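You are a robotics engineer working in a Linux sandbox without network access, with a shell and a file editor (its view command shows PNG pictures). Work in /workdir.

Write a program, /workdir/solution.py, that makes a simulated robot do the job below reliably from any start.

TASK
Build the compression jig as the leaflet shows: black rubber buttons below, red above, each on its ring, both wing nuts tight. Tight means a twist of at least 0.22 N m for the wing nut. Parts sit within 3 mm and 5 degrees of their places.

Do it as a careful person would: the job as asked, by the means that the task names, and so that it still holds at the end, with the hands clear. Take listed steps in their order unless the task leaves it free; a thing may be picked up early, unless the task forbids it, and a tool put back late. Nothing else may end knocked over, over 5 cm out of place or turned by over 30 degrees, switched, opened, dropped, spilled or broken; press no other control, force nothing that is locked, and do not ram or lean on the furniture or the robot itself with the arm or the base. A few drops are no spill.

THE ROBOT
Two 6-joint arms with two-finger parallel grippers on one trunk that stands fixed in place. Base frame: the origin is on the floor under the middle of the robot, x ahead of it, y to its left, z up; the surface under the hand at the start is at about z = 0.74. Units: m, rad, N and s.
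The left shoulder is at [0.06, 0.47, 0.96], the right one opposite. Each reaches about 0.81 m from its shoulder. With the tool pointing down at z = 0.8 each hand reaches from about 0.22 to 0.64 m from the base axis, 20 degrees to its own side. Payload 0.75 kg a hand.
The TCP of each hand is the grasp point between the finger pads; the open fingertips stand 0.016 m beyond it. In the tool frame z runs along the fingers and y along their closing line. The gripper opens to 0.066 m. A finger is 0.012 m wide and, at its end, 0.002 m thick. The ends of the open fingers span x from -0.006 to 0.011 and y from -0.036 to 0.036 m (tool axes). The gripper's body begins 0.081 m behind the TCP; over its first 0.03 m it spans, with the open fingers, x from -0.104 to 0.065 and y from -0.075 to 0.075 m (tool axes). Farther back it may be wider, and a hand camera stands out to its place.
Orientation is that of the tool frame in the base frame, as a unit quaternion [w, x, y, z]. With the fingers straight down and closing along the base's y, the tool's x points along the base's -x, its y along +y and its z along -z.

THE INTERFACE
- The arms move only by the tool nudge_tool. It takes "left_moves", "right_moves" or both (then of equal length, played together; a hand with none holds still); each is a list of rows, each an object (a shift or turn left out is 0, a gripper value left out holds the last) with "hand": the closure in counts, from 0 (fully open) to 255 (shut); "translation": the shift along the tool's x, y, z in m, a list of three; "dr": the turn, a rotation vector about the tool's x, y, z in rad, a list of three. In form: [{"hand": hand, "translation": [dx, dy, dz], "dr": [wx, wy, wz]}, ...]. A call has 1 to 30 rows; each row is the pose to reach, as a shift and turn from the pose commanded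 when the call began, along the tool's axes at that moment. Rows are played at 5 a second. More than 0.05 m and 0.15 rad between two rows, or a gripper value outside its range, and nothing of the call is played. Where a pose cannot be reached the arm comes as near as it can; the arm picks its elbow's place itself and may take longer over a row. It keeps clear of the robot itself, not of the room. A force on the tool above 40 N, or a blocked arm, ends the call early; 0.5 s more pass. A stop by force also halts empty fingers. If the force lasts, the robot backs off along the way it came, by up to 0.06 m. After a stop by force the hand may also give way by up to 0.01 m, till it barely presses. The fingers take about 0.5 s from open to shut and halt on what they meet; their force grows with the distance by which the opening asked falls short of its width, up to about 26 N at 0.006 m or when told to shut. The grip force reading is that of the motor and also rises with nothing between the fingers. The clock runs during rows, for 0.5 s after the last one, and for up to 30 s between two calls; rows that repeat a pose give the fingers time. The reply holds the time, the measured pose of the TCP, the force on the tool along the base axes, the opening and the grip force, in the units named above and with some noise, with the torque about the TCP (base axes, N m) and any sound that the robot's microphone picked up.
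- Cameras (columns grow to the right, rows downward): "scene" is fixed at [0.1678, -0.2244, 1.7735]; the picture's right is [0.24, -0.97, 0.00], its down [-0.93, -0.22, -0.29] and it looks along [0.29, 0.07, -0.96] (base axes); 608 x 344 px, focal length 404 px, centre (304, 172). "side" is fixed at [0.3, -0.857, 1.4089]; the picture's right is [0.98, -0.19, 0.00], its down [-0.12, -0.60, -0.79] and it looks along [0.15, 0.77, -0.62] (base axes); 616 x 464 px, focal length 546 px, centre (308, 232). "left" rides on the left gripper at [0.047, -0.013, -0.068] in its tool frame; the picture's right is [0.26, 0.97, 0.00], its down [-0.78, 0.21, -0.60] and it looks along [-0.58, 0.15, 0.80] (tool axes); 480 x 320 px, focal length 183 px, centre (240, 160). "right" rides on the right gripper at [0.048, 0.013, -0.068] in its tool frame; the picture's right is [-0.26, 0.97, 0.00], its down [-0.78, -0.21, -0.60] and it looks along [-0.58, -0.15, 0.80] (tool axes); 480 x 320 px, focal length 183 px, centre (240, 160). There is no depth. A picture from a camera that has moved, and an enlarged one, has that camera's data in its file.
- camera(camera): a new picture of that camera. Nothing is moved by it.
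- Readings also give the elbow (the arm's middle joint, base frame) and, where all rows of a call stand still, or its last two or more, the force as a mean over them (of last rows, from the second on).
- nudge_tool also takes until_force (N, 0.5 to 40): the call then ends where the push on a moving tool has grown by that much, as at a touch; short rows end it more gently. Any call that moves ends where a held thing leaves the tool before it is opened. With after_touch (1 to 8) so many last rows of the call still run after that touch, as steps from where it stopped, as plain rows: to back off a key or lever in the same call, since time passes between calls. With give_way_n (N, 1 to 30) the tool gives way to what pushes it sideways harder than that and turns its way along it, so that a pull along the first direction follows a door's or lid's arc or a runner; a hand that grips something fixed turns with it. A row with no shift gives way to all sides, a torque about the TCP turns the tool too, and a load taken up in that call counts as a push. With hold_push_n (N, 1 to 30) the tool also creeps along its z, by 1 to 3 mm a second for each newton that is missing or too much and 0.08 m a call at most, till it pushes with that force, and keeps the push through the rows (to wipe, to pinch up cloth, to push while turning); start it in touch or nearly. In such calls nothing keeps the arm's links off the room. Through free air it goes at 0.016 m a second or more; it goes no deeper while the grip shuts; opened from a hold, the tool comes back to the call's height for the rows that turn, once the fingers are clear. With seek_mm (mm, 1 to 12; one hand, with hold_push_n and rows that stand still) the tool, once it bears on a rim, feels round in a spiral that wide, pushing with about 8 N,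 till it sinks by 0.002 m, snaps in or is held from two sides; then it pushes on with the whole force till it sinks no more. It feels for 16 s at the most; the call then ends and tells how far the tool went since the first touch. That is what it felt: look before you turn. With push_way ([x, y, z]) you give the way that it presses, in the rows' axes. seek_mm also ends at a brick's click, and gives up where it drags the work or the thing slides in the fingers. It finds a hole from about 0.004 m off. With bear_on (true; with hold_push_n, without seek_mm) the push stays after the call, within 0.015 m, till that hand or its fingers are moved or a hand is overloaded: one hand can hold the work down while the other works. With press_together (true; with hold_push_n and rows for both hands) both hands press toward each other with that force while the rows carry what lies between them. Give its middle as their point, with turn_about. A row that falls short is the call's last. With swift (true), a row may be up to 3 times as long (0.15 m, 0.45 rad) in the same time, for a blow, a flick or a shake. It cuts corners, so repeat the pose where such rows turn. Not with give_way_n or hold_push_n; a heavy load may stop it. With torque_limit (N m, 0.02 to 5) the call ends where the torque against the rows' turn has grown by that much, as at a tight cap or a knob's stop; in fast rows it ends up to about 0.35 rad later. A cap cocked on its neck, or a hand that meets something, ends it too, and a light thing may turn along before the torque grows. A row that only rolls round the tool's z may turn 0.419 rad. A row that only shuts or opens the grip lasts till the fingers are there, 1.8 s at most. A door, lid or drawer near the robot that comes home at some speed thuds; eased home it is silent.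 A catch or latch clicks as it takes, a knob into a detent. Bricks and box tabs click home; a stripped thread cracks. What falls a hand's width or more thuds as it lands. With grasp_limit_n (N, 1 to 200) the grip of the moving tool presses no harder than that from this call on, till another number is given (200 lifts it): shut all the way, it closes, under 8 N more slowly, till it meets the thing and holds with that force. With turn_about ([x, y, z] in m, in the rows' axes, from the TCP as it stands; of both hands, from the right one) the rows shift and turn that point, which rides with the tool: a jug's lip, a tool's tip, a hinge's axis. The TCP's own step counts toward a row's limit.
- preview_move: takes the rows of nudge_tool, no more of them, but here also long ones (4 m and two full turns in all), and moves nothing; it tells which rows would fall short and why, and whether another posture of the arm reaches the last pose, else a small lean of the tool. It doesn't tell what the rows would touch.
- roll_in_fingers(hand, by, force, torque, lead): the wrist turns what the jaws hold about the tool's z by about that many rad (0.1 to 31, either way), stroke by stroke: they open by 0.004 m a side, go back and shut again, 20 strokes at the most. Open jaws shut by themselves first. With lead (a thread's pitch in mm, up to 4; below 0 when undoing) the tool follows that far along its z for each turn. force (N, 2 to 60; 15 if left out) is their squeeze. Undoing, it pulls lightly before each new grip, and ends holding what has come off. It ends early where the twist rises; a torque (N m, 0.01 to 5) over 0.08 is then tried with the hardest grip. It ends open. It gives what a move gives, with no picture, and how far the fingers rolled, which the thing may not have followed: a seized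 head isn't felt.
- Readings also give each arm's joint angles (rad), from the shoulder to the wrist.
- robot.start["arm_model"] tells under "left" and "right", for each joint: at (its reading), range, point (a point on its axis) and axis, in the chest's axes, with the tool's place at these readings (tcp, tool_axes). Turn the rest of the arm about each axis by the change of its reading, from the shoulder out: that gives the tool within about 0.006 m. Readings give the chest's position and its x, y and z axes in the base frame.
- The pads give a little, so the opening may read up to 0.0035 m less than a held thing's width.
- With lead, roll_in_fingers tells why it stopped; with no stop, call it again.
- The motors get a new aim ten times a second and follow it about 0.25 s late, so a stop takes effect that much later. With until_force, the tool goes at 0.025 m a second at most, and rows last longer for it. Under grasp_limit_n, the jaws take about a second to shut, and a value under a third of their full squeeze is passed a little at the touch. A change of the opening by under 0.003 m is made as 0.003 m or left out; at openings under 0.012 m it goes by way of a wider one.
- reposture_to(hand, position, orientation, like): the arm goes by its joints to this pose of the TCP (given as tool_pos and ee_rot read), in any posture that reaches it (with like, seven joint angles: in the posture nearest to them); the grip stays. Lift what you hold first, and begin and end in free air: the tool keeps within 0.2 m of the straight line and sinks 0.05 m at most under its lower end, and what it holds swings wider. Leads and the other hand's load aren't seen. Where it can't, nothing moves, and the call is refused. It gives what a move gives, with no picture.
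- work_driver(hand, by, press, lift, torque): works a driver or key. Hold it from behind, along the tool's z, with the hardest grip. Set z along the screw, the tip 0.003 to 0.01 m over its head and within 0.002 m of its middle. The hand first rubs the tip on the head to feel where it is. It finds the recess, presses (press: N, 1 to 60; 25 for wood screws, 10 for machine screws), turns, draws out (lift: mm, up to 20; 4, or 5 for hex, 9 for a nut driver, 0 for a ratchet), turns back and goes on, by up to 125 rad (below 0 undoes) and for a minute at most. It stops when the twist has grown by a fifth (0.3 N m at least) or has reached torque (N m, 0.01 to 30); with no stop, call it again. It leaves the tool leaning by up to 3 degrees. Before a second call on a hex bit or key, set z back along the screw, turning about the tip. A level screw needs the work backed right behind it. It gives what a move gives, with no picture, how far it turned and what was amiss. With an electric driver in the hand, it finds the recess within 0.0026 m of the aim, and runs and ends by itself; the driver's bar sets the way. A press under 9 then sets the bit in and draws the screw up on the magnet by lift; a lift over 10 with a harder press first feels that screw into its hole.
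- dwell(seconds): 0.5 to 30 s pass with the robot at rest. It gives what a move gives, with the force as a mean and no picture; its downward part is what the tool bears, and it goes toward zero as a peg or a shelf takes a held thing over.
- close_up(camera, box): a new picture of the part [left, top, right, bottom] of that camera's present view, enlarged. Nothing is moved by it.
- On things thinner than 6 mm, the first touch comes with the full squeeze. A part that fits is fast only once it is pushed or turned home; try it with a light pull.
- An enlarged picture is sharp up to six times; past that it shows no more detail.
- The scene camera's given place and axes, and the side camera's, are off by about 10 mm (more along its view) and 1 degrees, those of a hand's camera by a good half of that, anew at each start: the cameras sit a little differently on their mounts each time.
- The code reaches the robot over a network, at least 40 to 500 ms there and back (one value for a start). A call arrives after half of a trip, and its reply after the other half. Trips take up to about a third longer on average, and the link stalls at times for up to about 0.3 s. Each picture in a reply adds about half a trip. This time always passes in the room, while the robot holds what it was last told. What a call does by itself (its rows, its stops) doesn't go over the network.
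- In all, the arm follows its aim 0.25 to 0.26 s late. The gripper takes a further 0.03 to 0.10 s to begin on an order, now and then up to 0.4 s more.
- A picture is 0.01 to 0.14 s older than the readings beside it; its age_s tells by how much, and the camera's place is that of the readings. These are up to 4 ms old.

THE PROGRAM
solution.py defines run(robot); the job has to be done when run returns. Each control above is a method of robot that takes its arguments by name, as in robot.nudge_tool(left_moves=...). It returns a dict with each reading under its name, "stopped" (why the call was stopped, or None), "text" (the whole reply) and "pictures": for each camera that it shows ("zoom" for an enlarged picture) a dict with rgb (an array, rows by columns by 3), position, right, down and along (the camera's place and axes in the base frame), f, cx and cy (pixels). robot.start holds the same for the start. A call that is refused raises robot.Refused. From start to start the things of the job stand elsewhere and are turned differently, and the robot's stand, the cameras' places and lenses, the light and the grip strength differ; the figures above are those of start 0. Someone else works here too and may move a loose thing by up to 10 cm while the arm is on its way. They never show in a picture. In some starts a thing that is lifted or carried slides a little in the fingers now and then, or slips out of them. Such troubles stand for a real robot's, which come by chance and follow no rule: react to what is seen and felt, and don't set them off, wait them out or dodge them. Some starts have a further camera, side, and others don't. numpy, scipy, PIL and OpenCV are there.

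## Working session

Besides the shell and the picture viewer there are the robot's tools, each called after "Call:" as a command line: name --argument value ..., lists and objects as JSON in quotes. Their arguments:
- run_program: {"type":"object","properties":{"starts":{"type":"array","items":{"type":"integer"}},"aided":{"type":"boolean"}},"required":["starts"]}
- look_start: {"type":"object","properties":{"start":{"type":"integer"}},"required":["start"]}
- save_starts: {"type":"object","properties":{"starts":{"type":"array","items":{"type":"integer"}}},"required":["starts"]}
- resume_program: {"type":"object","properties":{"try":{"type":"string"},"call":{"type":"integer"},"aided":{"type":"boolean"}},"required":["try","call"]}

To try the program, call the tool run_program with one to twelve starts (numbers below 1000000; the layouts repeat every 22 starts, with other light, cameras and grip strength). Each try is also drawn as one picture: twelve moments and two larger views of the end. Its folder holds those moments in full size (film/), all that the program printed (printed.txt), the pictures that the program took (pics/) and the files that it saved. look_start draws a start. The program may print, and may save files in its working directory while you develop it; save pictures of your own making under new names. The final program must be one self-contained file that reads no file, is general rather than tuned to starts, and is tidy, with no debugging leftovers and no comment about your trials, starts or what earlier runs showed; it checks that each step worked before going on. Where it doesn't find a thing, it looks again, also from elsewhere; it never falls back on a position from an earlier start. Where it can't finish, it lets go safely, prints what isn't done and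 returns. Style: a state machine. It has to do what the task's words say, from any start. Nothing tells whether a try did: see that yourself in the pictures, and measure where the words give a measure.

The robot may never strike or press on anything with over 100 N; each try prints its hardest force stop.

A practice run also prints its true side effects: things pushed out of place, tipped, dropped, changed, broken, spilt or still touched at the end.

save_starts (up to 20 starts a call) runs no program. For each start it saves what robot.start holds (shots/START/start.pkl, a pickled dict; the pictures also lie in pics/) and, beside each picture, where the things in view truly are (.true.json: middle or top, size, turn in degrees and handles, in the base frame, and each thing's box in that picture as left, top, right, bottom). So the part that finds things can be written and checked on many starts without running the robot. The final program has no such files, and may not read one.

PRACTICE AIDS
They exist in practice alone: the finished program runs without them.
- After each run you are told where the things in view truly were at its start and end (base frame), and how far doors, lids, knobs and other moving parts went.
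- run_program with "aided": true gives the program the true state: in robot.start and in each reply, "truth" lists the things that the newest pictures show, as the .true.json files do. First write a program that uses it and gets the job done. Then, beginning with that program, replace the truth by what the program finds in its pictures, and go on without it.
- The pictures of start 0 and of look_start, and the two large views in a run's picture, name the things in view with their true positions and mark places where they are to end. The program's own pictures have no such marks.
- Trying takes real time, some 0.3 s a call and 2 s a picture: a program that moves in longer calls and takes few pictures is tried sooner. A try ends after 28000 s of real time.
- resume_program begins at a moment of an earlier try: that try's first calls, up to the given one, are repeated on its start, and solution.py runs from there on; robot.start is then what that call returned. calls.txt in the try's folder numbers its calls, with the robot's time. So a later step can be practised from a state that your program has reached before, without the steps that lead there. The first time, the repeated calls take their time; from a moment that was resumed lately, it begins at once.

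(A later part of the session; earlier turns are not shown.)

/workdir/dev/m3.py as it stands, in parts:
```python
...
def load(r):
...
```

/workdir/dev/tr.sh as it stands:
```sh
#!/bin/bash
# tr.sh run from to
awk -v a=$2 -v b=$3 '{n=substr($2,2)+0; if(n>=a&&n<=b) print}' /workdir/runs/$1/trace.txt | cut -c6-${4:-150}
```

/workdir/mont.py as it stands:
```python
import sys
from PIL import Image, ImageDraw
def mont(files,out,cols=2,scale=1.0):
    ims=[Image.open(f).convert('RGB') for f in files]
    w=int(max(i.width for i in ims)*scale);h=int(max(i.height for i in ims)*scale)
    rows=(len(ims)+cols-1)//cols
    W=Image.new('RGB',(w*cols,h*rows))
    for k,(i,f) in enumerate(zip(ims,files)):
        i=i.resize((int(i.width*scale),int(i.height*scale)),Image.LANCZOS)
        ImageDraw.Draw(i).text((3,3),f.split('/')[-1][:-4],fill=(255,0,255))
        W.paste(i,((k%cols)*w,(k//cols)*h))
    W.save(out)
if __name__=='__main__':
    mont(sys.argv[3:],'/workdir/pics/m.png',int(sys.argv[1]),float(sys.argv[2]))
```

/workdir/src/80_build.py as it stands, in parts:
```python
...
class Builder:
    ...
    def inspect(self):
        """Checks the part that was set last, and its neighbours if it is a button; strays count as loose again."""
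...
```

```bash
cd /workdir && cat src/70_sight.py src/40_parts.py
```

```text
# ---------------------------------------------------------------- seeing with the hands

def viewpoints(arm, target, relief, room):
    """Tool poses from which the hand camera looks at a point with room to spare, the easiest first."""
    turns = np.array([R @ spin(1, lean * DEG) @ spin(0, roll * DEG) @ DOWN
                      for R in headings(20) for lean in (-45, -30, -15, 0, 15, 30) for roll in (-18, 0, 18)])
    ways = turns @ arm.mount[:3, :3] @ unit(np.array([0, -0.25, 1]))
    tools = np.vstack([pose(target - distance * ways - turns @ arm.mount[:3, 3], turns)[ways[:, 2] < -0.6]
                       for distance in (0.2, 0.235, 0.28)])
    q = arm.chain.inverse(tools)
    hand = np.vstack([finger_points(FULL_OPENING), body_points(arm.side)])
    good = (arm.reaches(q, 0.15) & (abs(q[:, 3]) < 1.1) & (abs(q[:, 5]) < 2.2)
            & (relief.clearance(carry(tools, hand), coarse=True) > room))
    eyes = carry(tools[good], arm.mount[None, :3, 3])[:, 0] - target
    cost = norm(eyes, axis=1) / 0.1 - 2 * unit(eyes)[:, 2] + 0.3 * abs(q[good] - arm.q)[:, 3:].sum(1)
    return tools[good][cost.argsort()]


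def best_fit(view, shape, guesses, reach, spread, others=(), anchor=None, reaches=(8, 5, 3, 2), tries=3, level=False):
    """Fits a shape right at the first guess, and unless that is good, at the likeliest poses round all guesses."""
    sights = [(view, shape, others)]
    near = Fit(sights, guesses[0], spread, anchor, (4, 3, 2, 2))
    if near.trust > 0.86:
        return near
    starts = guesses[:1] + [T for _, T in view.search(shape, guesses, reach, others, level)[:tries]]
    far = max((Fit(sights, T, spread, anchor, reaches) for T in starts), key=lambda fit: fit.evidence)
    return far if far.evidence > near.evidence + 0.04 * near.count else near


def fit_mount(arm):
    """Finds where the hand camera sits, from where it sees the fingers at three openings."""
    sights, tip = [], pose(FINGERTIP)
    for opening in (36 * MM, 50 * MM, FULL_OPENING):
        lines = finger_shapes(arm.grip(opening, rows=2))[0].lines
        picture = arm.robot.close_up(camera=arm.side, box=[135, 75, 360, 225])["pictures"]["zoom"]
        sights.append((View(picture, NOMINAL_MOUNT[arm.side]),
                       Shape([], lines=[(a - FINGERTIP, b - FINGERTIP) for a, b in lines]), ()))
    view, shape, _ = sights[1]
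    guesses = [shifted(tip, view.camera[:3, 2] * depth * MM) for depth in range(-12, 13, 3)]
    fits = [Fit(sights, T, [0.01] * 3 + [0.012] * 3, tip, reaches=(10, 6, 4, 3, 2, 2))
            for _, T in view.search(shape, guesses, 18 * MM, level=False, shrink=2)[:3]]
    fit = max(fits, key=lambda fit: fit.trust)
    if fit.trust > 0.7:
        arm.mount = tip @ inv(fit.pose) @ NOMINAL_MOUNT[arm.side]
    return fit.trust > 0.7


class Calibration:
    """Finds the offsets of the arms' joints, and the true place of the base, from views of the base."""

    JOINT_SPREAD = [0.02, 0.02, 0.02, 0.05, 0.05, 0.05]
    MOUNT_SPREAD = [0.5 * MM] * 3 + [0.5 * DEG] * 3
    PLAY = np.diag([0.5 * MM] * 3 + [0.2 * DEG] * 3)

    def __init__(self, arms, base):
        self.arms, self.base, self.surveyed = arms, base, state_of(base)
        self.mounts, self.sightings = {}, []
        self.spread = np.r_[15 * MM, 15 * MM, 2 * DEG, (self.JOINT_SPREAD + self.MOUNT_SPREAD) * len(arms)]
        self.solution = np.zeros(len(self.spread))

    def readings(self, arm):
        return [read for seer, read, *_ in self.sightings if seer is arm]

    def next_view(self, arm, relief, tried):
        """The easiest view at first, and then the one whose joints are least like those tried before."""
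        tools = viewpoints(arm, carry(self.base, UP * 15 * MM), relief, (35 if self.readings(arm) else 50) * MM)[:250]
        if not len(tools):
            raise Setback(f"the {arm.side} hand cannot get a view of the base")
        if not tried:
            return tools[0]
        apart = norm((arm.chain.inverse(tools)[:, None] - tried) * [1, 2, 1.5, 1.3, 1.5, 0.6], axis=-1).min(1)
        return tools[apart.argmax()]

    def add_view(self, arm):
        known = len(self.readings(arm))
        view = arm.look(carry(self.base, UP * 15 * MM), 0.11 if known else 0.15)
        guesses = [twisted(self.base, np.r_[view.camera[:3, 2] * depth * MM, 0, 0, yaw * DEG])
                   for depth in (-14, 0, 14) for yaw in range(-9, 10, 3)]
        fit = best_fit(view, SHAPES["base"], guesses, 0.03 if known else 0.06, [0.02] * 3 + [0.1] * 3,
                       reaches=(14, 10, 6, 4, 3, 2, 2))
        if fit.trust > 0.65:
            self.mounts.setdefault(arm, arm.mount)
            weights = inv(np.linalg.cholesky(4 * inv(fit.information) + self.PLAY ** 2))
            self.sightings.append((arm, arm.read, inv(view.camera) @ fit.pose, weights))
            self.solution = least_squares(self.misses, self.solution, loss="soft_l1", f_scale=2).x
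            self.base, settings = self.unpack(self.solution)
            for seer, (offsets, mount) in settings.items():
                seer.offsets, seer.mount = offsets, mount

    def unpack(self, solution):
        values, settings = solution * self.spread, {}
        for arm, own in zip(self.arms, values[3:].reshape(-1, 12)):
            if arm in self.mounts:
                settings[arm] = own[:6], twisted(pose(FINGERTIP), own[6:]) @ pose(-FINGERTIP) @ self.mounts[arm]
        return base_at(self.surveyed + values[:3]), settings

    def misses(self, solution):
        base, settings = self.unpack(solution)
        return np.concatenate([solution] + [
            weights @ difference(arm.chain.forward(read + settings[arm][0]) @ settings[arm][1] @ T, base)
            for arm, read, T, weights in self.sightings])


class Load:
    """A part in a hand; held is its pose in the tool's frame."""

    def __init__(self, arm, grip, thing):
        self.arm, self.grip, self.kind, self.shape = arm, grip, thing.kind, thing.shape
        self.held = grip.settled(inv(arm.tool) @ thing.pose)

    @property
    def pose(self):
        return self.arm.tool @ self.held

    @property
    def foot(self):
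        """The middle of the part's underside, in the tool's frame."""
        heights = self.shape.corners[:, 2]
        return carry(self.held, UP * (heights.min() if self.pose[2, 2] > 0 else heights.max()))

    def points(self):
        low, high = self.shape.corners.min(0), self.shape.corners.max(0)
        grid = np.meshgrid(np.linspace(low[0], high[0], 15), np.linspace(low[1], high[1], 5), [low[2], high[2]])
        return carry(self.held, np.stack(grid, -1).reshape(-1, 3) if self.kind == "plate" else self.shape.corners)

    def is_held(self):
        return -5.5 * MM < self.arm.width - self.grip.width < 3.5 * MM

    def sight(self, nearby=None):
        """Sees how the part lies between the fingers, where it may have slid or swung."""
        if not self.is_held():
            raise Setback(f"the {self.kind} is not in the fingers as it should be")
        view = self.arm.look(self.held[:3, 3], self.shape.radius + 7 * MM, pose())
        swings = (0, -4, 4, -9, 9) if self.kind == "plate" else (0, -12, 12, -25, 25)
        guesses = [twisted(self.held, np.r_[0, 0, 0, 0, swing * DEG, 0]) for swing in swings]
        if self.kind == "nut":
            guesses = [T @ pose(R=R) for T in guesses for R in spin(2, np.array([0, -15, 15]) * DEG)]
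        spread = [3 * MM, 0.5 * MM, 2 * MM] + ([0.2] * 3 if self.kind == "nut" else [0.06, 0.3, 0.06])
        others = [(nearby.shape, inv(self.arm.tool) @ nearby.pose)] if nearby else []
        fit = best_fit(view, self.shape, guesses, 6 * MM, spread, others, self.held, (12, 8, 5, 3, 2, 2), tries=5)
        if fit.trust > 0.45:
            self.held = fit.pose
        return fit.trust > 0.45


class Seating:
    """The fine moves that bring a load to a seat of the base, as that hand has just seen it."""

    STIRS = [(1.5 * MM, 0), (2.5 * MM, 0), (3.5 * MM, 0), (2 * MM, 1.2 * DEG), (3.2 * MM, -2 * DEG), (4.5 * MM, 0)]

    def __init__(self, load, base, seat, planned):
        self.load, self.arm, self.base, self.seat, self.planned = load, load.arm, base, seat, planned
        self.offset = np.zeros(3)

    def tool(self, height):
        """The tool pose near the planned one that holds the part upright, so high over its seat."""
        part = levelled(inv(self.base) @ self.planned @ self.load.held)
        if self.seat.kind == "plate":
            part = twisted(part, np.r_[0, 0, 0, 0, 0, -wrap(yaw_of(part), PI)])
        return self.base @ pose(self.seat.place + self.offset + UP * height, part[:3, :3]) @ inv(self.load.held)

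    def miss(self):
        """Where the part is, relative to its seat."""
        return carry(inv(self.base), self.load.pose[:3, 3]) - self.seat.place

    def overreach(self):
        """How far the fingertips stand out below the part."""
        tool = self.tool(0)
        lowest = carry(tool, finger_points(self.arm.width))[:, 2].min()
        return max(carry(tool, self.load.foot)[2] - lowest, 0)

    def set_on_ring(self):
        arm, load = self.arm, self.load
        arm.move(self.tool(self.overreach() + 6 * MM), pace=0.01)
        load.sight(Thing("base", self.base))
        for _ in range(3):
            rest = self.overreach()
            arm.settle(self.tool(rest + 4.5 * MM), load.foot, within=1.0 * MM, height=3 * MM, tries=3)
            arm.nudge(self.tool(rest + 0.5 * MM), load.foot, SHORT_REACH, pace=0.003, free=False)
            arm.settle(self.tool(rest + 0.5 * MM), load.foot, within=0.5 * MM, height=1.5 * MM, tries=3, free=False)
            load.sight(Thing("base", self.base))
            if norm(self.miss()[:2]) < 1.1 * MM and self.miss()[2] < rest + 2.5 * MM:
                return
        if norm(self.miss()[:2]) > 2 * MM or self.miss()[2] > rest + 4 * MM:
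            raise Setback(f"the {load.kind} button does not go to its ring")

    def is_on(self, top):
        """Whether the stud is well inside the part's hole, or both studs if it is a plate."""
        if self.miss()[2] > top - 3.2 * MM:
            return False
        self.load.sight(Thing("base", self.base))
        span = STUD_X * MM if self.load.kind == "plate" else 5 * MM
        return self.miss()[2] + span * np.sin(lean_of(inv(self.base) @ self.load.pose)) < top - 3.2 * MM

    def slip_on(self, top):
        """Bears the part lightly on the stud's top, and stirs it in widening circles till it sinks."""
        arm, load = self.arm, self.load
        heavy = load.kind == "plate"
        for _ in range(2):
            arm.move(self.tool(top + 7 * MM), pace=0.01)
            if not load.sight(Thing("base", self.base)):
                raise Setback(f"the {load.kind} is not to be seen in the fingers")
            arm.settle(self.tool(top + 5 * MM), load.foot, within=(1.0 if heavy else 0.5) * MM, height=2.5 * MM, tries=4)
            goal, foot = self.tool(top - (9 if heavy else 6) * MM), load.foot
            arm.nudge(goal, foot, SHORT_REACH, pace=0.0025, free=False)
            for radius, twist in self.STIRS:
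                if self.is_on(top):
                    return
                if lean_of(goal @ load.held) > (6 if heavy else 12) * DEG:
                    break
                angles = np.arange(10) * PI / 4
                hub = pose(carry(goal, foot))
                rounds = pose(radius * spin(2, angles)[..., 0], spin(2, heavy * twist * np.sin(1.6 * angles)))
                arm.go(arm.limited(arm.chain.inverse(np.vstack([hub @ rounds @ inv(hub) @ goal, [goal]]))),
                       pace=max(radius, 2.5 * MM), free=False)
            if self.is_on(top):
                return
        raise Setback(f"the {load.kind} does not go onto the stud")

    def slide_down(self, rest):
        arm, load = self.arm, self.load
        rest += self.overreach()
        self.offset = self.miss() * [0.5, 0.5, 0]
        for _ in range(4):
            arm.move(self.tool(rest - 1.5 * MM), pace=0.005, free=False)
            if self.miss()[2] < rest + 3 * MM and load.kind != "plate":
                return
            load.sight()
            if self.miss()[2] < rest + 3 * MM and lean_of(inv(self.base) @ load.pose) < 3 * DEG:
                return
            arm.move(self.tool(self.miss()[2] + 2 * MM), pace=0.003, free=False)
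        raise Setback(f"the {load.kind} sticks on its way down")


# ---------------------------------------------------------------- the parts (sizes in mm)

TABLE, BOARD_TOP = 0.740, 0.752
BASE_TOP = BOARD_TOP + 12 * MM
STUD_X, STUD_TOP, RING_X = 70, 65, 36
STUDS, RINGS = (-STUD_X, STUD_X), (-RING_X, 0, RING_X)
THREAD_PITCH = 1.25 * MM
WING = np.array([[6, -8.7], [14.7, -6], [20, 1], [18.9, 8.5], [12.3, 8.5], [6.2, -1]])
BOARD_HALF = np.array([160, 350]) * MM
BEAM_FRONT = 0.195


def wing(side):
    return Block(*[np.c_[side * WING[:, 0], [y] * 6, WING[:, 1]] for y in (-1.85, 1.85)])


SHAPES = {
    "base": Shape([Block.box(189, 69.5, -11.9, 0)] + [Drum(3.95, 0, STUD_TOP - 1.1, x) for x in STUDS],
                  [((x, 0, 0), 15.6, 1) for x in RINGS] + [((x, 0, STUD_TOP), 3, 0) for x in STUDS]),
    "plate": Shape([Block.box(169.3, 49.5, -4, 4)],
                   [((x, 0, 4), 15.6, 1) for x in RINGS] + [((x, 0, 4), 4.7, 0) for x in STUDS]),
    "spacer": Shape([Drum(10.9, -4.8, 4.8, bore=4.9)]),
    "washer": Shape([Drum(11.5, -2, 2, bore=4.4)]),
    "black": Shape([Drum(14.4, -6, 6)]),
    "red": Shape([Drum(14.4, -6, 6)]),
    "nut": Shape([Drum(8, -10, 0, bore=4.4), wing(1), wing(-1)]),
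    "board": Shape([Block.box(*2 * BOARD_HALF / MM, -12, 0)]),
    "risers": Shape([Block.box(160, 44, -10, 0)]),
    "peg": Shape([Drum(9, -8, 0)]),
    "leaflet": Shape([Block.box(140 - x, 440, 0, 2.3 * x + 9, middle=70 + x / 2) for x in range(0, 124, 4)]),
    "beam": Shape([Block.box(2 * BEAM_FRONT / MM, 1220, 0, 850)])}
BOARD_RIM = Shape([], lines=SHAPES["board"].solids[0].lines[4:8])
STANDS = {"plate": "risers", "washer": "peg"}

# The leaflet's steps: the part, where along the base it goes, and how high its underside then is.
LAYERS = (("spacer", STUDS, 0), ("black", RINGS, 0), ("plate", (0,), 12.5),
          ("spacer", STUDS, 20.5), ("red", RINGS, 20.5), ("plate", (0,), 33),
          ("washer", STUDS, 41), ("nut", STUDS, 45))
BUTTONS = ("black", "red")


class Thing:
    """Something on the bench, or, with its pose given in the base's frame, a seat of the jig."""

    def __init__(self, kind, T):
        self.kind, self.shape, self.pose = kind, SHAPES[kind], T

    @property
    def place(self):
        return self.pose[:3, 3]

    @property
    def corners(self):
        return carry(self.pose, self.shape.corners)


def laid(kind, R, place, level):
    """The pose with the orientation R in which a part touches a level surface at this place."""
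    return pose([place[0], place[1], level - (SHAPES[kind].corners @ R[2]).min()], R)


def leaflet_seats():
    return [Thing(kind, laid(kind, np.eye(3), (x * MM, 0), level * MM)) for kind, row, level in LAYERS for x in row]


class Relief:
    """Height maps of some things, a millimetre to the cell: a fine one, and a coarse one with wide margins."""

    CORNER, SIZE = np.array([-0.1, -0.9]), np.array([1200, 1800])

    def __init__(self, things):
        self.fine, self.coarse = np.full((2, *self.SIZE), TABLE, np.float32)
        solids = [carry(thing.pose, solid.corners) for thing in things for solid in thing.shape.solids]
        for corners in sorted(solids, key=lambda corners: corners[:, 2].max()):
            hull = cv2.convexHull(self.cells(corners)[:, ::-1].astype(np.int32))
            for heights, margin in ((self.fine, 1), (self.coarse, 8)):
                cv2.fillConvexPoly(heights, hull, corners[:, 2].max())
                cv2.polylines(heights, [hull], True, corners[:, 2].max(), 2 * margin)

    def cells(self, points):
        return np.clip(((points[..., :2] - self.CORNER) / MM + 0.5).astype(int), 0, self.SIZE - 1)

    def under(self, points, coarse=False):
        cells = self.cells(points)
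        return (self.coarse if coarse else self.fine)[cells[..., 0], cells[..., 1]].astype(float)

    def clearance(self, points, coarse=False):
        return (points[..., 2] - self.under(points, coarse)).min(-1)
```

```bash
cd /workdir && python - <<'E'
import sys; sys.path.insert(0,'dev')
from sub import sub, between
import inspect; print(inspect.getsource(sub)); print(inspect.getsource(between))
E
ls runs/024_start15 | head -80 | tr '\n' ' '; echo; dev/tr.sh 024_start15 150 215 | cut -c1-220 | head -50
```

```text
def sub(f,a,b):
    f='/workdir/'+f; s=open(f).read(); assert s.count(a)>=1,(f,a); open(f,'w').write(s.replace(a,b,1))

def between(f,a,b,new):
    f='/workdir/'+f; s=open(f).read(); i=s.index(a); j=s.index(b,i); open(f,'w').write(s[:i]+new+s[j:])

calls.txt film film.png full.txt moves.pkl pics printed.txt s0022_cal_base.jpg s0024_cal_base.jpg s0026_cal_base.jpg s0028_cal_base.jpg s0030_cal_base.jpg s0032_cal_base.jpg s0042_cal_base.jpg s0044_cal_base.jpg s0046_cal_base.jpg s0048_cal_base.jpg s0050_cal_base.jpg s0052_cal_base.jpg s0054_loose_red.jpg s0062_held_red.jpg s0064_held_red.jpg s0069_loose_red.jpg s0071_base_base.jpg s0081_base_base.jpg s0083_loose_black.jpg s0091_held_black.jpg s0093_held_black.jpg s0098_loose_black.jpg s0100_base_base.jpg s0108_base_base.jpg s0110_base_base.jpg s0119_base_base.jpg s0121_base_base.jpg s0129_base_base.jpg s0131_base_base.jpg s0139_base_base.jpg s0141_loose_nut.jpg s0147_shut_nut.jpg s0149_held_nut.jpg s0151_held_nut.jpg s0157_loose_nut.jpg s0159_loose_nut.jpg s0168_held_nut.jpg s0170_held_nut.jpg s0171_base_base.jpg s0173_held_nut.jpg s0176_held_nut.jpg s0181_base_base.jpg s0182_seated_nut.jpg s0184_loose_nut.jpg s0196_loose_nut.jpg s0208_loose_nut.jpg s0220_loose_nut.jpg s0232_loose_nut.jpg snap0052.pkl snap0069.pkl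 snap0081.pkl snap0098.pkl snap0108.pkl snap0119.pkl snap0129.pkl snap0139.pkl snap0182.pkl snap0194.pkl snap0206.pkl snap0218.pkl snap0230.pkl solution.py trace.txt views.pkl 
#151    held nut trust0.78 H[13.9 10.7 11.4] pitch-69 w10.4 err[ 4.7 -2.   2.6] tilt25/25
#157    loose nut trust0.83 [ 423.7 -407.5  764.1] err[ 3.7 -0.5  2.1] tilt2/0
#157 FETCH
#159    loose nut trust0.84 [ 423.9 -407.1  762.9] err[ 3.9 -0.1  0.9] tilt0/0
#159    take nut right grip 0 lean0 q [ 0.2  0.4  2.  -0.   0.7 -0.7]
#161    settled [ 0.  -0.7 -0.8 -0.1 -0.2 -0.1]
#164    settled [ 0.3 -0.  -0.2 -0.1 -0.1  0.1]
#166    shut w15.2 miss [ 0.5 -0.3 -0.2]
#168    held nut trust0.86 H[1.1 0.2 7. ] pitch-0 w15.2 err[ 3.9 -0.2  1.6] tilt0/0
#168 SEAT
#168     lean0 q [1.  0.7 1.3 0.  1.1 0.2]
#170    held nut trust0.85 H[1.4 0.2 6.4] pitch-1 w15.2 err[ 4.2  0.2 -1.5] tilt1/1
#171    base base trust0.95 [383.3 -68.6 762.8] err[ 4.3 -1.6] yaw-0.3
#173    held nut trust0.85 H[1.3 0.2 6.7] pitch-1 w15.2 err[ 4.7 -0.4 -1.2] tilt1/1 inbase[-69.8   0.7  72.4]
#174    settled [-0.4 -0.1  2.1 -0.  -0.   0.1]
#176    held nut trust0.86 H[1.2 0.2 6.8] pitch-1 w15.2 err[ 4.9 -0.4 -1.5] tilt1/1 inbase[-69.8   0.7  61.1]
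#179 INSPECT
#181    base base trust0.94 [383.6 -68.7 762.8] err[ 4.6 -1.7] yaw-0.2
#182    seated nut trust0.89 off[-0.4  0.7 -1.2] err[ 4.5  0.3 -1.5] tilt1/0
#182 CHOOSE nut
#182 FETCH
#184    loose nut trust0.62 [681.1 -54.8 753.3] notruth
#184 !! SETBACK no way is found to pick up the nut
#184 RECOVER
#186 SURVEY
#194    survey 15 [('red', [666.0, -325.0, 754.0], 39), ('nut', [666.0, -63.0, 756.0], 79)] base [384.3 -68.1 -26.3]
#194 CHOOSE nut
#194 FETCH
#196    loose nut trust0.66 [684.7 -52.9 755.6] notruth
#196 !! SETBACK no way is found to pick up the nut
#196 RECOVER
#198 SURVEY
#206    survey 15 [('red', [666.0, -325.0, 755.0], 39), ('nut', [666.0, -63.0, 756.0], 73)] base [384.3 -68.2 -26.3]
#206 CHOOSE nut
#206 FETCH
#208    loose nut trust0.58 [686.2 -53.6 754.6] notruth
#208 !! SETBACK no way is found to pick up the nut
#208 RECOVER
#210 SURVEY
```

```bash
cd /workdir && cat src/50_survey.py
```

```text
# ---------------------------------------------------------------- finding things

LYING, PROPPED = spin(0, PI / 2), spin(0, 124 * DEG)
FLAT_SPREAD = [6 * MM, 6 * MM, 2 * MM, DEG, DEG, 0.3]
LOOSE_SPREAD = [6 * MM, 6 * MM, 2.5 * MM, 0.25, 0.25, 0.3]


def headings(step, full=360):
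    return spin(2, np.arange(0, full, step) * DEG)


def resting_poses(kind, place, ground):
    """The ways in which a part may lie at this place: flat, on its side, or leaning on a step nearby."""
    if kind in ("base", "plate"):
        return [laid(kind, R, place, ground.under(place)) for R in headings(3, 180)]
    if kind == "nut":
        lying = headings(15) @ LYING
        level = [*headings(15, 180), *lying, *headings(15) @ PROPPED,
                 *lying @ spin(2, 17 * DEG), *lying @ spin(2, -17 * DEG)]
        leaning = lying
    elif kind == "washer":
        level = leaning = [np.eye(3)]
    else:
        level, leaning = [np.eye(3), *headings(15, 180) @ LYING], [np.eye(3)]
    ways = headings(15)[..., 0]
    near, around = ground.under(place + 4 * MM * ways), ground.under(place + 15 * MM * ways)
    poses = [laid(kind, R, place, height) for height in {near.min(), near.max()} for R in level]
    if 5 * MM < np.ptp(around):
        downhill = unit((around < around.max() - 5 * MM) @ ways)
        for tilt in (20, 33, 46):
            for swing in (0,) if kind == "nut" else (-30, -15, 0, 15, 30):
                turn = rot_exp(np.cross(UP, spin(2, swing * DEG) @ downhill) * tilt * DEG)
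                poses += [laid(kind, turn @ R, place, around.min()) for R in leaning]
    return poses


def locate(view, kind, place, reach, ground, others=(), reaches=(8, 5, 3, 2)):
    """The best fit of a part that rests within reach of a place; None if there is none."""
    fits, room = [], {True: 3, False: 5}
    for _, T in view.search(SHAPES[kind], resting_poses(kind, place, ground), reach, others):
        flat, corners = bool(lean_of(T) < 3 * DEG), Thing(kind, T).corners
        if room[flat] and np.quantile(ground.under(corners) - corners[:, 2], 0.85) < 6 * MM:
            room[flat] -= 1
            fit = Fit([(view, SHAPES[kind], others)], T, FLAT_SPREAD if flat else LOOSE_SPREAD, reaches=reaches)
            fits.append((fit.trust + 0.04 * flat, len(fits), fit))
    return max(fits)[2] if fits else None


def ring_mean(mask, inner, outer):
    """The mean of a mask between two distances (cells) from each cell."""
    distance = np.hypot(*np.mgrid[-outer:outer + 1, -outer:outer + 1])
    kernel = ((distance >= inner) & (distance <= outer)).astype(np.float32)
    return cv2.filter2D(mask.astype(np.float32), -1, kernel / kernel.sum())


class Overview:
    """Several views joined into a map of the board's surroundings, with colours relative to its wood."""

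    HALF = np.array([380, 620])

    def __init__(self, views, board):
        self.views, self.board = views, board
        x, y = np.mgrid[-self.HALF[0]:self.HALF[0], -self.HALF[1]:self.HALF[1]] * MM
        self.points = carry(board, np.stack([x, y, np.full(x.shape, 6 * MM)], -1))
        self.outside = np.maximum(abs(x) - BOARD_HALF[0], abs(y) - BOARD_HALF[1])
        self.source, best = np.full(x.shape, -1), np.zeros(x.shape)
        colours = np.zeros(self.points.shape, np.float32)
        for number, view in enumerate(views):
            pixels = view.pixels(self.points)
            worth = np.minimum(np.minimum(pixels, view.size - pixels).min(-1), 150) / view.pixel_size(board[:3, 3]) ** 2
            worth[self.shadows(view, view.blockers)] = 0
            wood = (worth > 0) & (self.outside < 0)
            if wood.sum() > 5000:
                seen, better = sample(view.log, pixels), worth > best
                colours[better] = seen[better] - np.median(seen[wood][::7], axis=0)
                self.source[better], best[better] = number, worth[better]
        red, yellow, light = colours[..., 0] - colours[..., 1], colours[..., 1] - colours[..., 2], colours.mean(-1)
        grey = (abs(red + 0.04) < 0.16) & (yellow > -0.36)
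        dark, steel = grey & (light < -0.5), grey & (yellow < -0.08) & (light > -0.55)
        self.pale = grey & (light > -0.3) & (self.source >= 0)
        holes = np.minimum(3 * (ring_mean(light, 7, 10) - ring_mean(light, 0, 3)), 0.9) - ring_mean(steel, 14, 18)
        self.masks = {"base": steel, "plate": steel, "nut": steel, "washer": dark, "black": dark,
                      "red": red > 0.3, "spacer": (yellow > 0.1) & (red < 0.25)}
        self.holes = holes * (ring_mean(light, 6, 9).clip(None, 0) > -0.2)
        self.table = self.table_top(np.dstack([red, yellow]))

    def table_top(self, hues):
        """The cells over the table: those hemmed in by the hue that is found round the board."""
        hue = np.median(hues[(self.outside > 5 * MM) & (self.outside < 25 * MM)], axis=0)
        top = (norm(hues - hue, axis=-1) < 0.22) | (self.outside < 25 * MM)
        top = cv2.morphologyEx(top.astype(np.uint8), cv2.MORPH_CLOSE, np.ones((7, 7), np.uint8))
        outline = max(cv2.findContours(top, cv2.RETR_EXTERNAL, cv2.CHAIN_APPROX_SIMPLE)[0], key=cv2.contourArea)
        return cv2.drawContours(np.zeros_like(top), [outline], 0, 1, -1) > 0

    def shadows(self, view, things):
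        """The cells that these (shape, pose) cover in a view."""
        covered = np.zeros(self.source.shape, np.uint8)
        for shape, T in things:
            for solid in shape.solids:
                feet = np.array([view.hit(pixel, self.points[0, 0, 2]) for pixel in view.pixels(carry(T, solid.corners))])
                cells = np.clip(carry(inv(self.board), feet)[:, :2] / MM + self.HALF, -5000, 5000)
                cv2.fillConvexPoly(covered, cv2.convexHull(cells[:, ::-1].astype(np.int32)), 1)
        return cv2.dilate(covered, np.ones((5, 5), np.uint8)) > 0

    def likeness(self, kind, known):
        """How much each cell looks like the middle of such a part, leaving out the things already known."""
        free = self.table.copy()
        for number, view in enumerate(self.views):
            free &= ~(self.shadows(view, known) & (self.source == number))
        mask = self.masks[kind] & free
        if kind in ("base", "plate"):
            return ring_mean(mask, 0, 45) * (self.outside < 30 * MM)
        if kind == "washer":
            return ring_mean(mask, 6, 10) - ring_mean(mask, 0, 3) - 2 * ring_mean(mask, 15, 19)
        if kind == "nut":
            return 1.5 * ring_mean(mask, 0, 15) - 2 * ring_mean(mask, 26, 32)
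        if kind == "spacer":
            return np.maximum(ring_mean(mask, 0, 10) - ring_mean(mask, 15, 19), self.holes * free)
        return ring_mean(mask, 0, 11) - ring_mean(mask, 20, 24)

    def find(self, kind, count, known, ground, decoys=()):
        """The count likeliest parts of a kind; known holds the things that they cannot be."""
        others = [(thing.shape, thing.pose) for thing in known]
        likeness, shape, found = self.likeness(kind, others), SHAPES[kind], []
        likeness *= np.interp(self.outside, [20 * MM, 120 * MM], [1, 0.5])
        large = shape.radius > 50 * MM
        for _ in range(count + 3):
            cell = np.unravel_index(likeness.argmax(), likeness.shape)
            like, view = likeness[cell], self.views[self.source[cell]]
            if like < 0.1:
                break
            cv2.circle(likeness, (int(cell[1]), int(cell[0])), 40 if large else 20, 0, -1)
            pixel = view.pixels(self.points[cell])
            ray = np.array([view.hit(pixel, level) for level in np.arange(0.82, TABLE, -2 * MM)])
            place = ray[np.argmax(ray[:, 2] - ground.under(ray) < 7 * MM)]
            fit = locate(view, kind, place, 60 * MM if large else 7 * MM, ground, others,
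                         reaches=(6, 4, 3, 2) if large else (3, 2, 2))
            if fit and fit.trust > 0.4:
                doubt = sum(norm(fit.pose[:2, 3] - decoy[:2]) < 15 * MM for decoy in decoys)
                found.append((fit.trust + 0.6 * like - 0.4 * doubt, Thing(kind, fit.pose)))
        chosen = []
        for _, thing in sorted(found, key=lambda entry: -entry[0]):
            if all(norm(thing.place - other.place) > (45 if large else 12) * MM for other in chosen):
                chosen.append(thing)
        return chosen[:count]

    def leaflet(self):
        """The leaflet's stand, known by the lower edge of the large pale sheet behind the board."""
        sheet = self.pale & (self.outside > 4 * MM)
        sheet[:self.HALF[0]] = False
        sheet = cv2.morphologyEx(sheet.astype(np.uint8), cv2.MORPH_OPEN, np.ones((5, 5), np.uint8))
        sheet = cv2.morphologyEx(sheet, cv2.MORPH_CLOSE, np.ones((9, 9), np.uint8))
        outlines = cv2.findContours(sheet, cv2.RETR_EXTERNAL, cv2.CHAIN_APPROX_NONE)[0]
        for outline in sorted(outlines, key=cv2.contourArea, reverse=True)[:3]:
            corners = cv2.approxPolyDP(cv2.convexHull(outline), 6, True)[:, 0, ::-1]
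            sides = [(a, b) for a, b in zip(corners, np.roll(corners, 1, 0))
                     if abs(b[1] - a[1]) > 300 and max(a[0], b[0]) < 2 * self.HALF[0] - 10]
            if sides:
                ends = []
                for cell in map(tuple, min(sides, key=lambda side: side[0][0] + side[1][0])):
                    view = self.views[self.source[cell]]
                    ends.append(view.hit(view.pixels(self.points[cell]), TABLE))
                along = ends[1] - ends[0]
                return Thing("leaflet", pose(np.mean(ends, 0), spin(2, -np.arctan(along[0] / along[1]))))
        return Thing("leaflet", self.board @ pose([BOARD_HALF[0] + 20 * MM, 0, TABLE - BOARD_TOP]))


class Bench:
    """What is known of the things on the table, and the fixed camera that surveys them."""

    def __init__(self, robot):
        self.robot = robot
        self.camera = self.board = self.base = None
        self.fixtures, self.loose, self.decoys = [], [], []
        self.seats, self.built = leaflet_seats(), []

    def jig(self):
        """The parts that are on the base already."""
        return [Thing(seat.kind, self.base.pose @ seat.pose) for seat in self.built]

    def furniture(self):
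        return [self.board, Thing("beam", pose()), *self.fixtures]

    def relief(self, without=()):
        return Relief([t for t in self.furniture() + [self.base] + self.jig() + self.loose if t not in without])

    def ground(self):
        """The surfaces that a loose part may rest on."""
        return self.relief(without=self.loose)

    def blockers(self, without=None):
        return [(t.shape, t.pose) for t in [self.base] + self.jig() + self.loose if t is not without]

    def open_seats(self):
        return [seat for seat in self.seats if seat not in self.built]

    def missing(self, kind):
        return sum(seat.kind == kind for seat in self.open_seats())

    def photograph(self):
        """The fixed camera's whole picture and enlargements that cover the board, which is found at first use."""
        wide = self.robot.camera(camera="scene")["pictures"]["scene"]
        first = self.board is None
        if first:
            camera = pose(wide["position"], proper(np.array([wide["right"], wide["down"], wide["along"]]).T))
            view = View(wide, camera)
            guesses = [pose([0.5, 0, BOARD_TOP], R) for R in spin(2, np.arange(-20, 21, 2) * DEG)]
            board = Fit([(view, BOARD_RIM, ())], view.search(BOARD_RIM, guesses, 0.25)[0][1], [0.03] * 6).pose
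        else:
            camera, board = self.camera, self.board.pose
        views = [View(wide, camera)]
        for middle in carry(inv(camera) @ board, [(x, y, 0) for x in (-0.11, 0.11) for y in (-0.3, 0, 0.3)]):
            tile = self.robot.close_up(camera="scene", box=zoom_box(wide, middle, 0.155))
            views.append(View(tile["pictures"]["zoom"], camera))
        if first:
            fit = Fit([(view, BOARD_RIM, ()) for view in views[1:]], board, [0.03] * 6, reaches=(6, 4, 3, 2))
            if fit.support < 0.5:
                raise Setback("the board is not to be seen")
            self.board = Thing("board", pose([*fit.pose[:2, 3], BOARD_TOP], spin(2, yaw_of(fit.pose))))
            self.camera = self.board.pose @ inv(fit.pose) @ camera
            for view in views:
                view.camera = self.camera
        return views

    def survey(self, load, more_views=()):
        """Finds the base and all the parts that are still loose, except the load of a hand."""
        views = self.photograph() + list(more_views)
        overview = Overview(views, self.board.pose)
        first = not self.fixtures
        self.find_base(overview)
        if first:
            self.fixtures.append(overview.leaflet())
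        self.loose = []
        for kind in ("plate", "red", "spacer", "washer", "black", "nut"):
            known = self.jig() + self.loose
            if kind in ("plate", "nut"):
                known += [self.base] + [thing for thing in self.fixtures[1:] if kind == "nut"]
            else:
                known = [thing for thing in known if thing.kind != "plate"]
            ground = self.ground()
            if first and kind in STANDS:
                ground.fine += np.ptp(SHAPES[STANDS[kind]].corners[:, 2])
            count = self.missing(kind) - bool(load and load.kind == kind)
            found = overview.find(kind, count, known, ground, self.decoys)
            if first and kind in STANDS:
                self.fixtures += [Thing(STANDS[kind], shifted(levelled(t.pose), UP * t.shape.corners[:, 2].min()))
                                  for t in found]
            self.loose += found

    def find_base(self, overview):
        """Looks for the base where it was, and then all over the board."""
        if self.base:
            stack = [(thing.shape, thing.pose) for thing in self.jig()]
            fit = Fit([(view, self.base.shape, stack) for view in overview.views[1:]], self.base.pose,
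                      FLAT_SPREAD, reaches=(4, 3, 2))
            if fit.trust > 0.55:
                self.base.pose = on_board(fit.pose)
                return
        found = overview.find("base", 1, [], Relief([Thing("board", self.board.pose @ pose(R=np.diag([1.3, 1.2, 1])))]))
        if not found:
            raise Setback("the base is not to be seen")
        base = on_board(found[0].pose)
        if self.base and base[:3, 0] @ self.base.pose[:3, 0] < 0:
            base = base @ pose(R=spin(2, PI))
        self.base = Thing("base", base)

    def register(self, base):
        """Shifts all that the fixed camera has told, so that the base is where the hands see it."""
        shift = base @ inv(self.base.pose)
        self.camera = shift @ self.camera
        for thing in [self.board, self.base] + self.fixtures + self.loose:
            thing.pose = shift @ thing.pose


def on_board(base):
    """The pose of the base, set exactly level on the board."""
    return pose([base[0, 3], base[1, 3], BASE_TOP], spin(2, yaw_of(base)))
```

```bash
cd /workdir && cp runs/024_start15/s0184_loose_nut.jpg /tmp/a.jpg && ls runs/024_start15/pics | tail -50 | tr '\n' ' ' && python mont.py 3 0.6 runs/024_start15/s0184_loose_nut.jpg runs/024_start15/s0208_loose_nut.jpg $(ls runs/024_start15/pics/*zoom* | tail -2) ; python - <<'E'
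import json,glob
for f in sorted(glob.glob('/workdir/shots/15/pics/*scene*.true.json')):
    d=json.load(open(f)); 
    for t in (d if isinstance(d,list) else d.get('things',d)):
        if 'wing' in t['name']: print(t)
E
```

```text
228_zoom.json 228_zoom.png 233_scene.json 233_scene.png 234_zoom.json 234_zoom.png 235_zoom.json 235_zoom.png 236_zoom.json 236_zoom.png 237_zoom.json 237_zoom.png 238_zoom.json 238_zoom.png 239_zoom.json 239_zoom.png 241_zoom.json 241_zoom.png 246_scene.json 246_scene.png 247_zoom.json 247_zoom.png 248_zoom.json 248_zoom.png 249_zoom.json 249_zoom.png 250_zoom.json 250_zoom.png 251_zoom.json 251_zoom.png 252_zoom.json 252_zoom.png 254_zoom.json 254_zoom.png 259_scene.json 259_scene.png 260_zoom.json 260_zoom.png 261_zoom.json 261_zoom.png 262_zoom.json 262_zoom.png 263_zoom.json 263_zoom.png 264_zoom.json 264_zoom.png 265_zoom.json 265_zoom.png 267_zoom.json 267_zoom.png {'name': 'wing nut', 'centre': [0.48, -0.38, 0.76], 'size': [0.04, 0.016, 0.02], 'yaw': -145.0, 'tilt': 90, 'foot_top_z': [0.752, 0.768], 'box': [403, 102, 420, 113]}Traceback (most recent call last):
  File "/workdir/mont.py", line 14, in <module>
    mont(sys.argv[3:],'/workdir/pics/m.png',int(sys.argv[1]),float(sys.argv[2]))
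    ~~~~^^^^^^^^^^^^^^^^^^^^^^^^^^^^^^^^^^^^^^^^^^^^^^^^^^^^^^^^^^^^^^^^^^^^^^^^
  File "/workdir/mont.py", line 4, in mont
    ims=[Image.open(f).convert('RGB') for f in files]
         ~~~~~~~~~~^^^
    raise UnidentifiedImageError(msg)
PIL.UnidentifiedImageError: cannot identify image file 'runs/024_start15/pics/267_zoom.json'
```

View /workdir/pics/m.png

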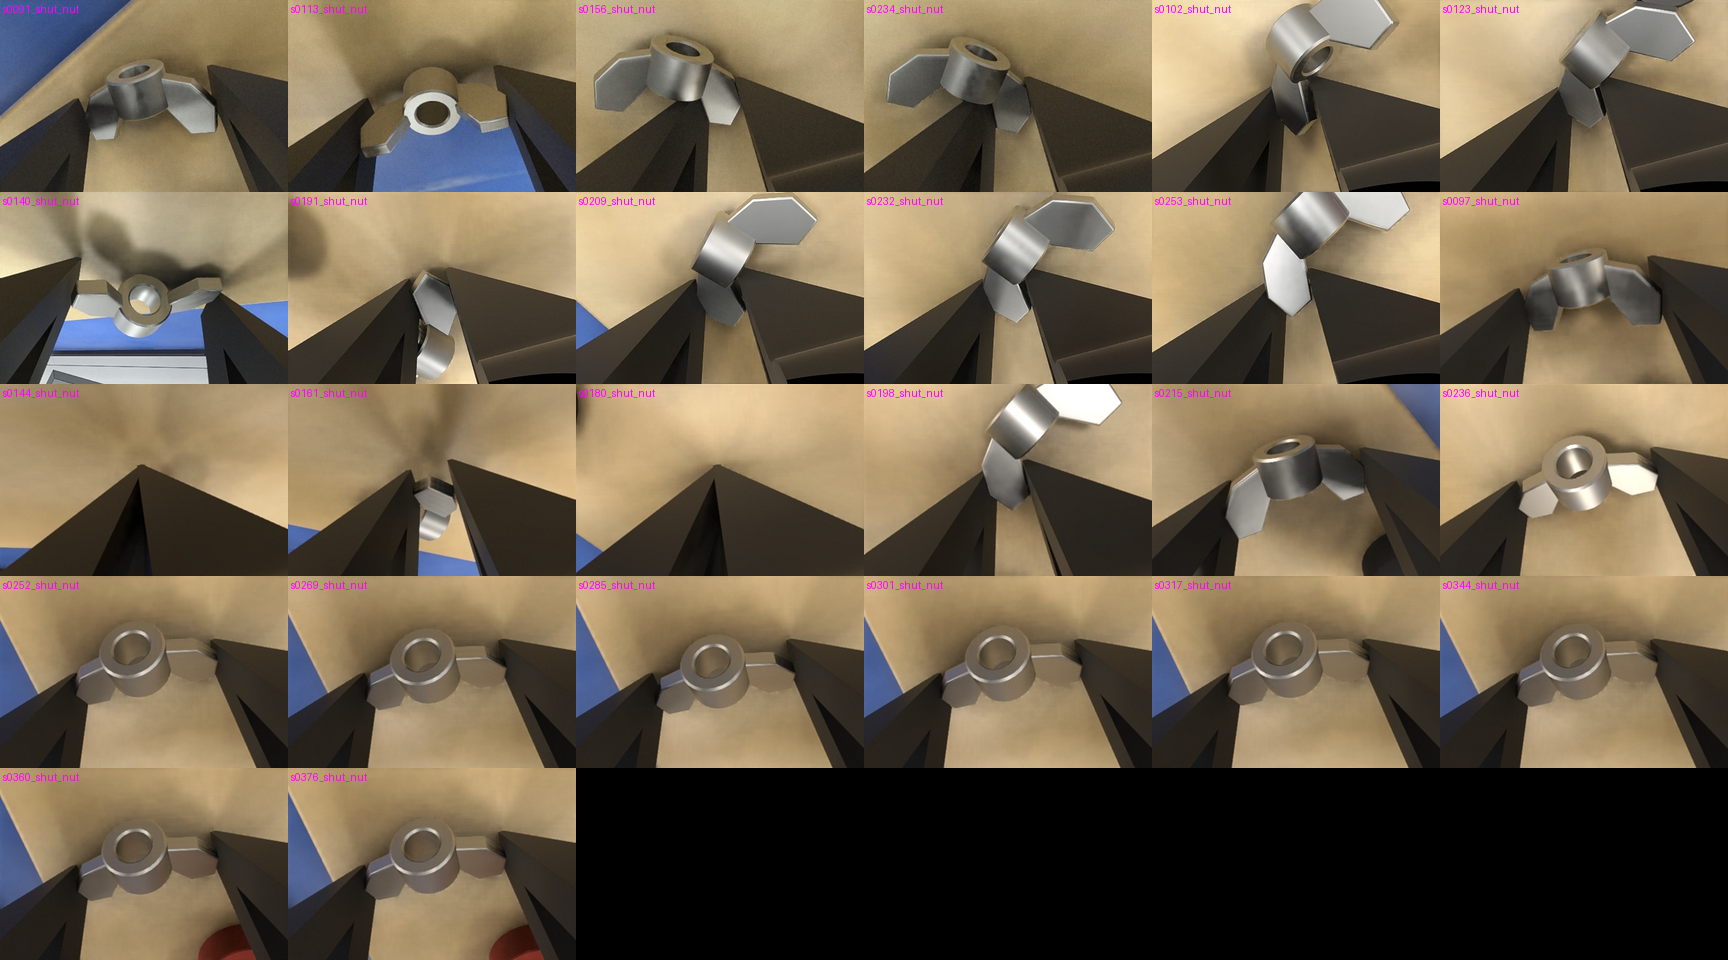

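```bash
cd /workdir && python mont.py 3 0.5 runs/024_start15/s0184_loose_nut.jpg runs/024_start15/s0208_loose_nut.jpg runs/024_start15/pics/264_zoom.png && python -c "
from PIL import Image; print(Image.open('/workdir/pics/m.png').size)"; head -5 runs/024_start15/trace.txt | cut -c1-400
```

```text
(912, 172)
   0 #2 SURVEY
  12 #13    survey 16 [('red', [647.0, -321.0, 754.0], 40), ('nut', [640.0, -60.0, 760.0], 87), ('nut', [464.0, -377.0, 759.0], 87)] base [ 517.4 -174.8    2. ]
  12 #13 CALIBRATE
  33 #22    cal base trust0.94 left off[  5.4   2.5   0.2  30.1 -36.9   6.1] mount[ 1.9 -1.2 -7.5] res0.4 err[-2.1 -5.2] yaw-1.1
  36 #24    cal base trust0.96 left off[  7.8   3.8  -3.6  22.  -32.9  19.1] mount[ 2.1 -0.8 -7.3] res0.5 err[-2.3 -5.5] yaw-0.6
```

View /workdir/pics/m.png

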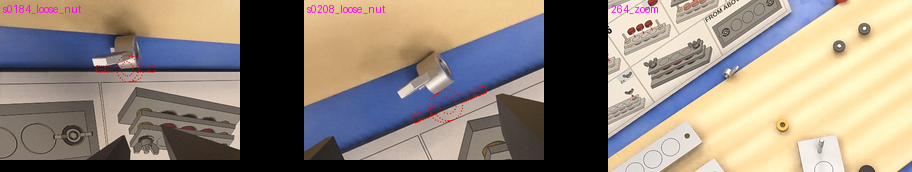

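```bash
cd /workdir && python - <<'E'
from PIL import Image
import glob
a=Image.open('runs/024_start15/s0184_loose_nut.jpg'); b=Image.open('runs/024_start15/s0208_loose_nut.jpg'); c=Image.open('runs/024_start15/pics/264_zoom.png'); print(a.size,c.size)
fs=sorted(glob.glob('runs/024_start15/pics/0[01]*zoom.png')); print(fs)
import json
out=Image.new('RGB',(1500,640))
out.paste(a.crop((130,30,360,190)).resize((460,320)),(0,0)); out.paste(b.crop((130,60,360,220)).resize((460,320)),(0,320))
out.paste(c.crop((205,105,285,185)).resize((480,480),Image.LANCZOS),(470,0))
d=Image.open(fs[4]).convert('RGB'); out.paste(d.crop((205,105,285,185)).resize((480,480),Image.LANCZOS),(960,0))
out.save('pics/m.png')
E
```

```text
(480, 320) (608, 344)
['runs/024_start15/pics/010_zoom.png', 'runs/024_start15/pics/011_zoom.png', 'runs/024_start15/pics/012_zoom.png', 'runs/024_start15/pics/013_zoom.png', 'runs/024_start15/pics/014_zoom.png', 'runs/024_start15/pics/015_zoom.png']
```

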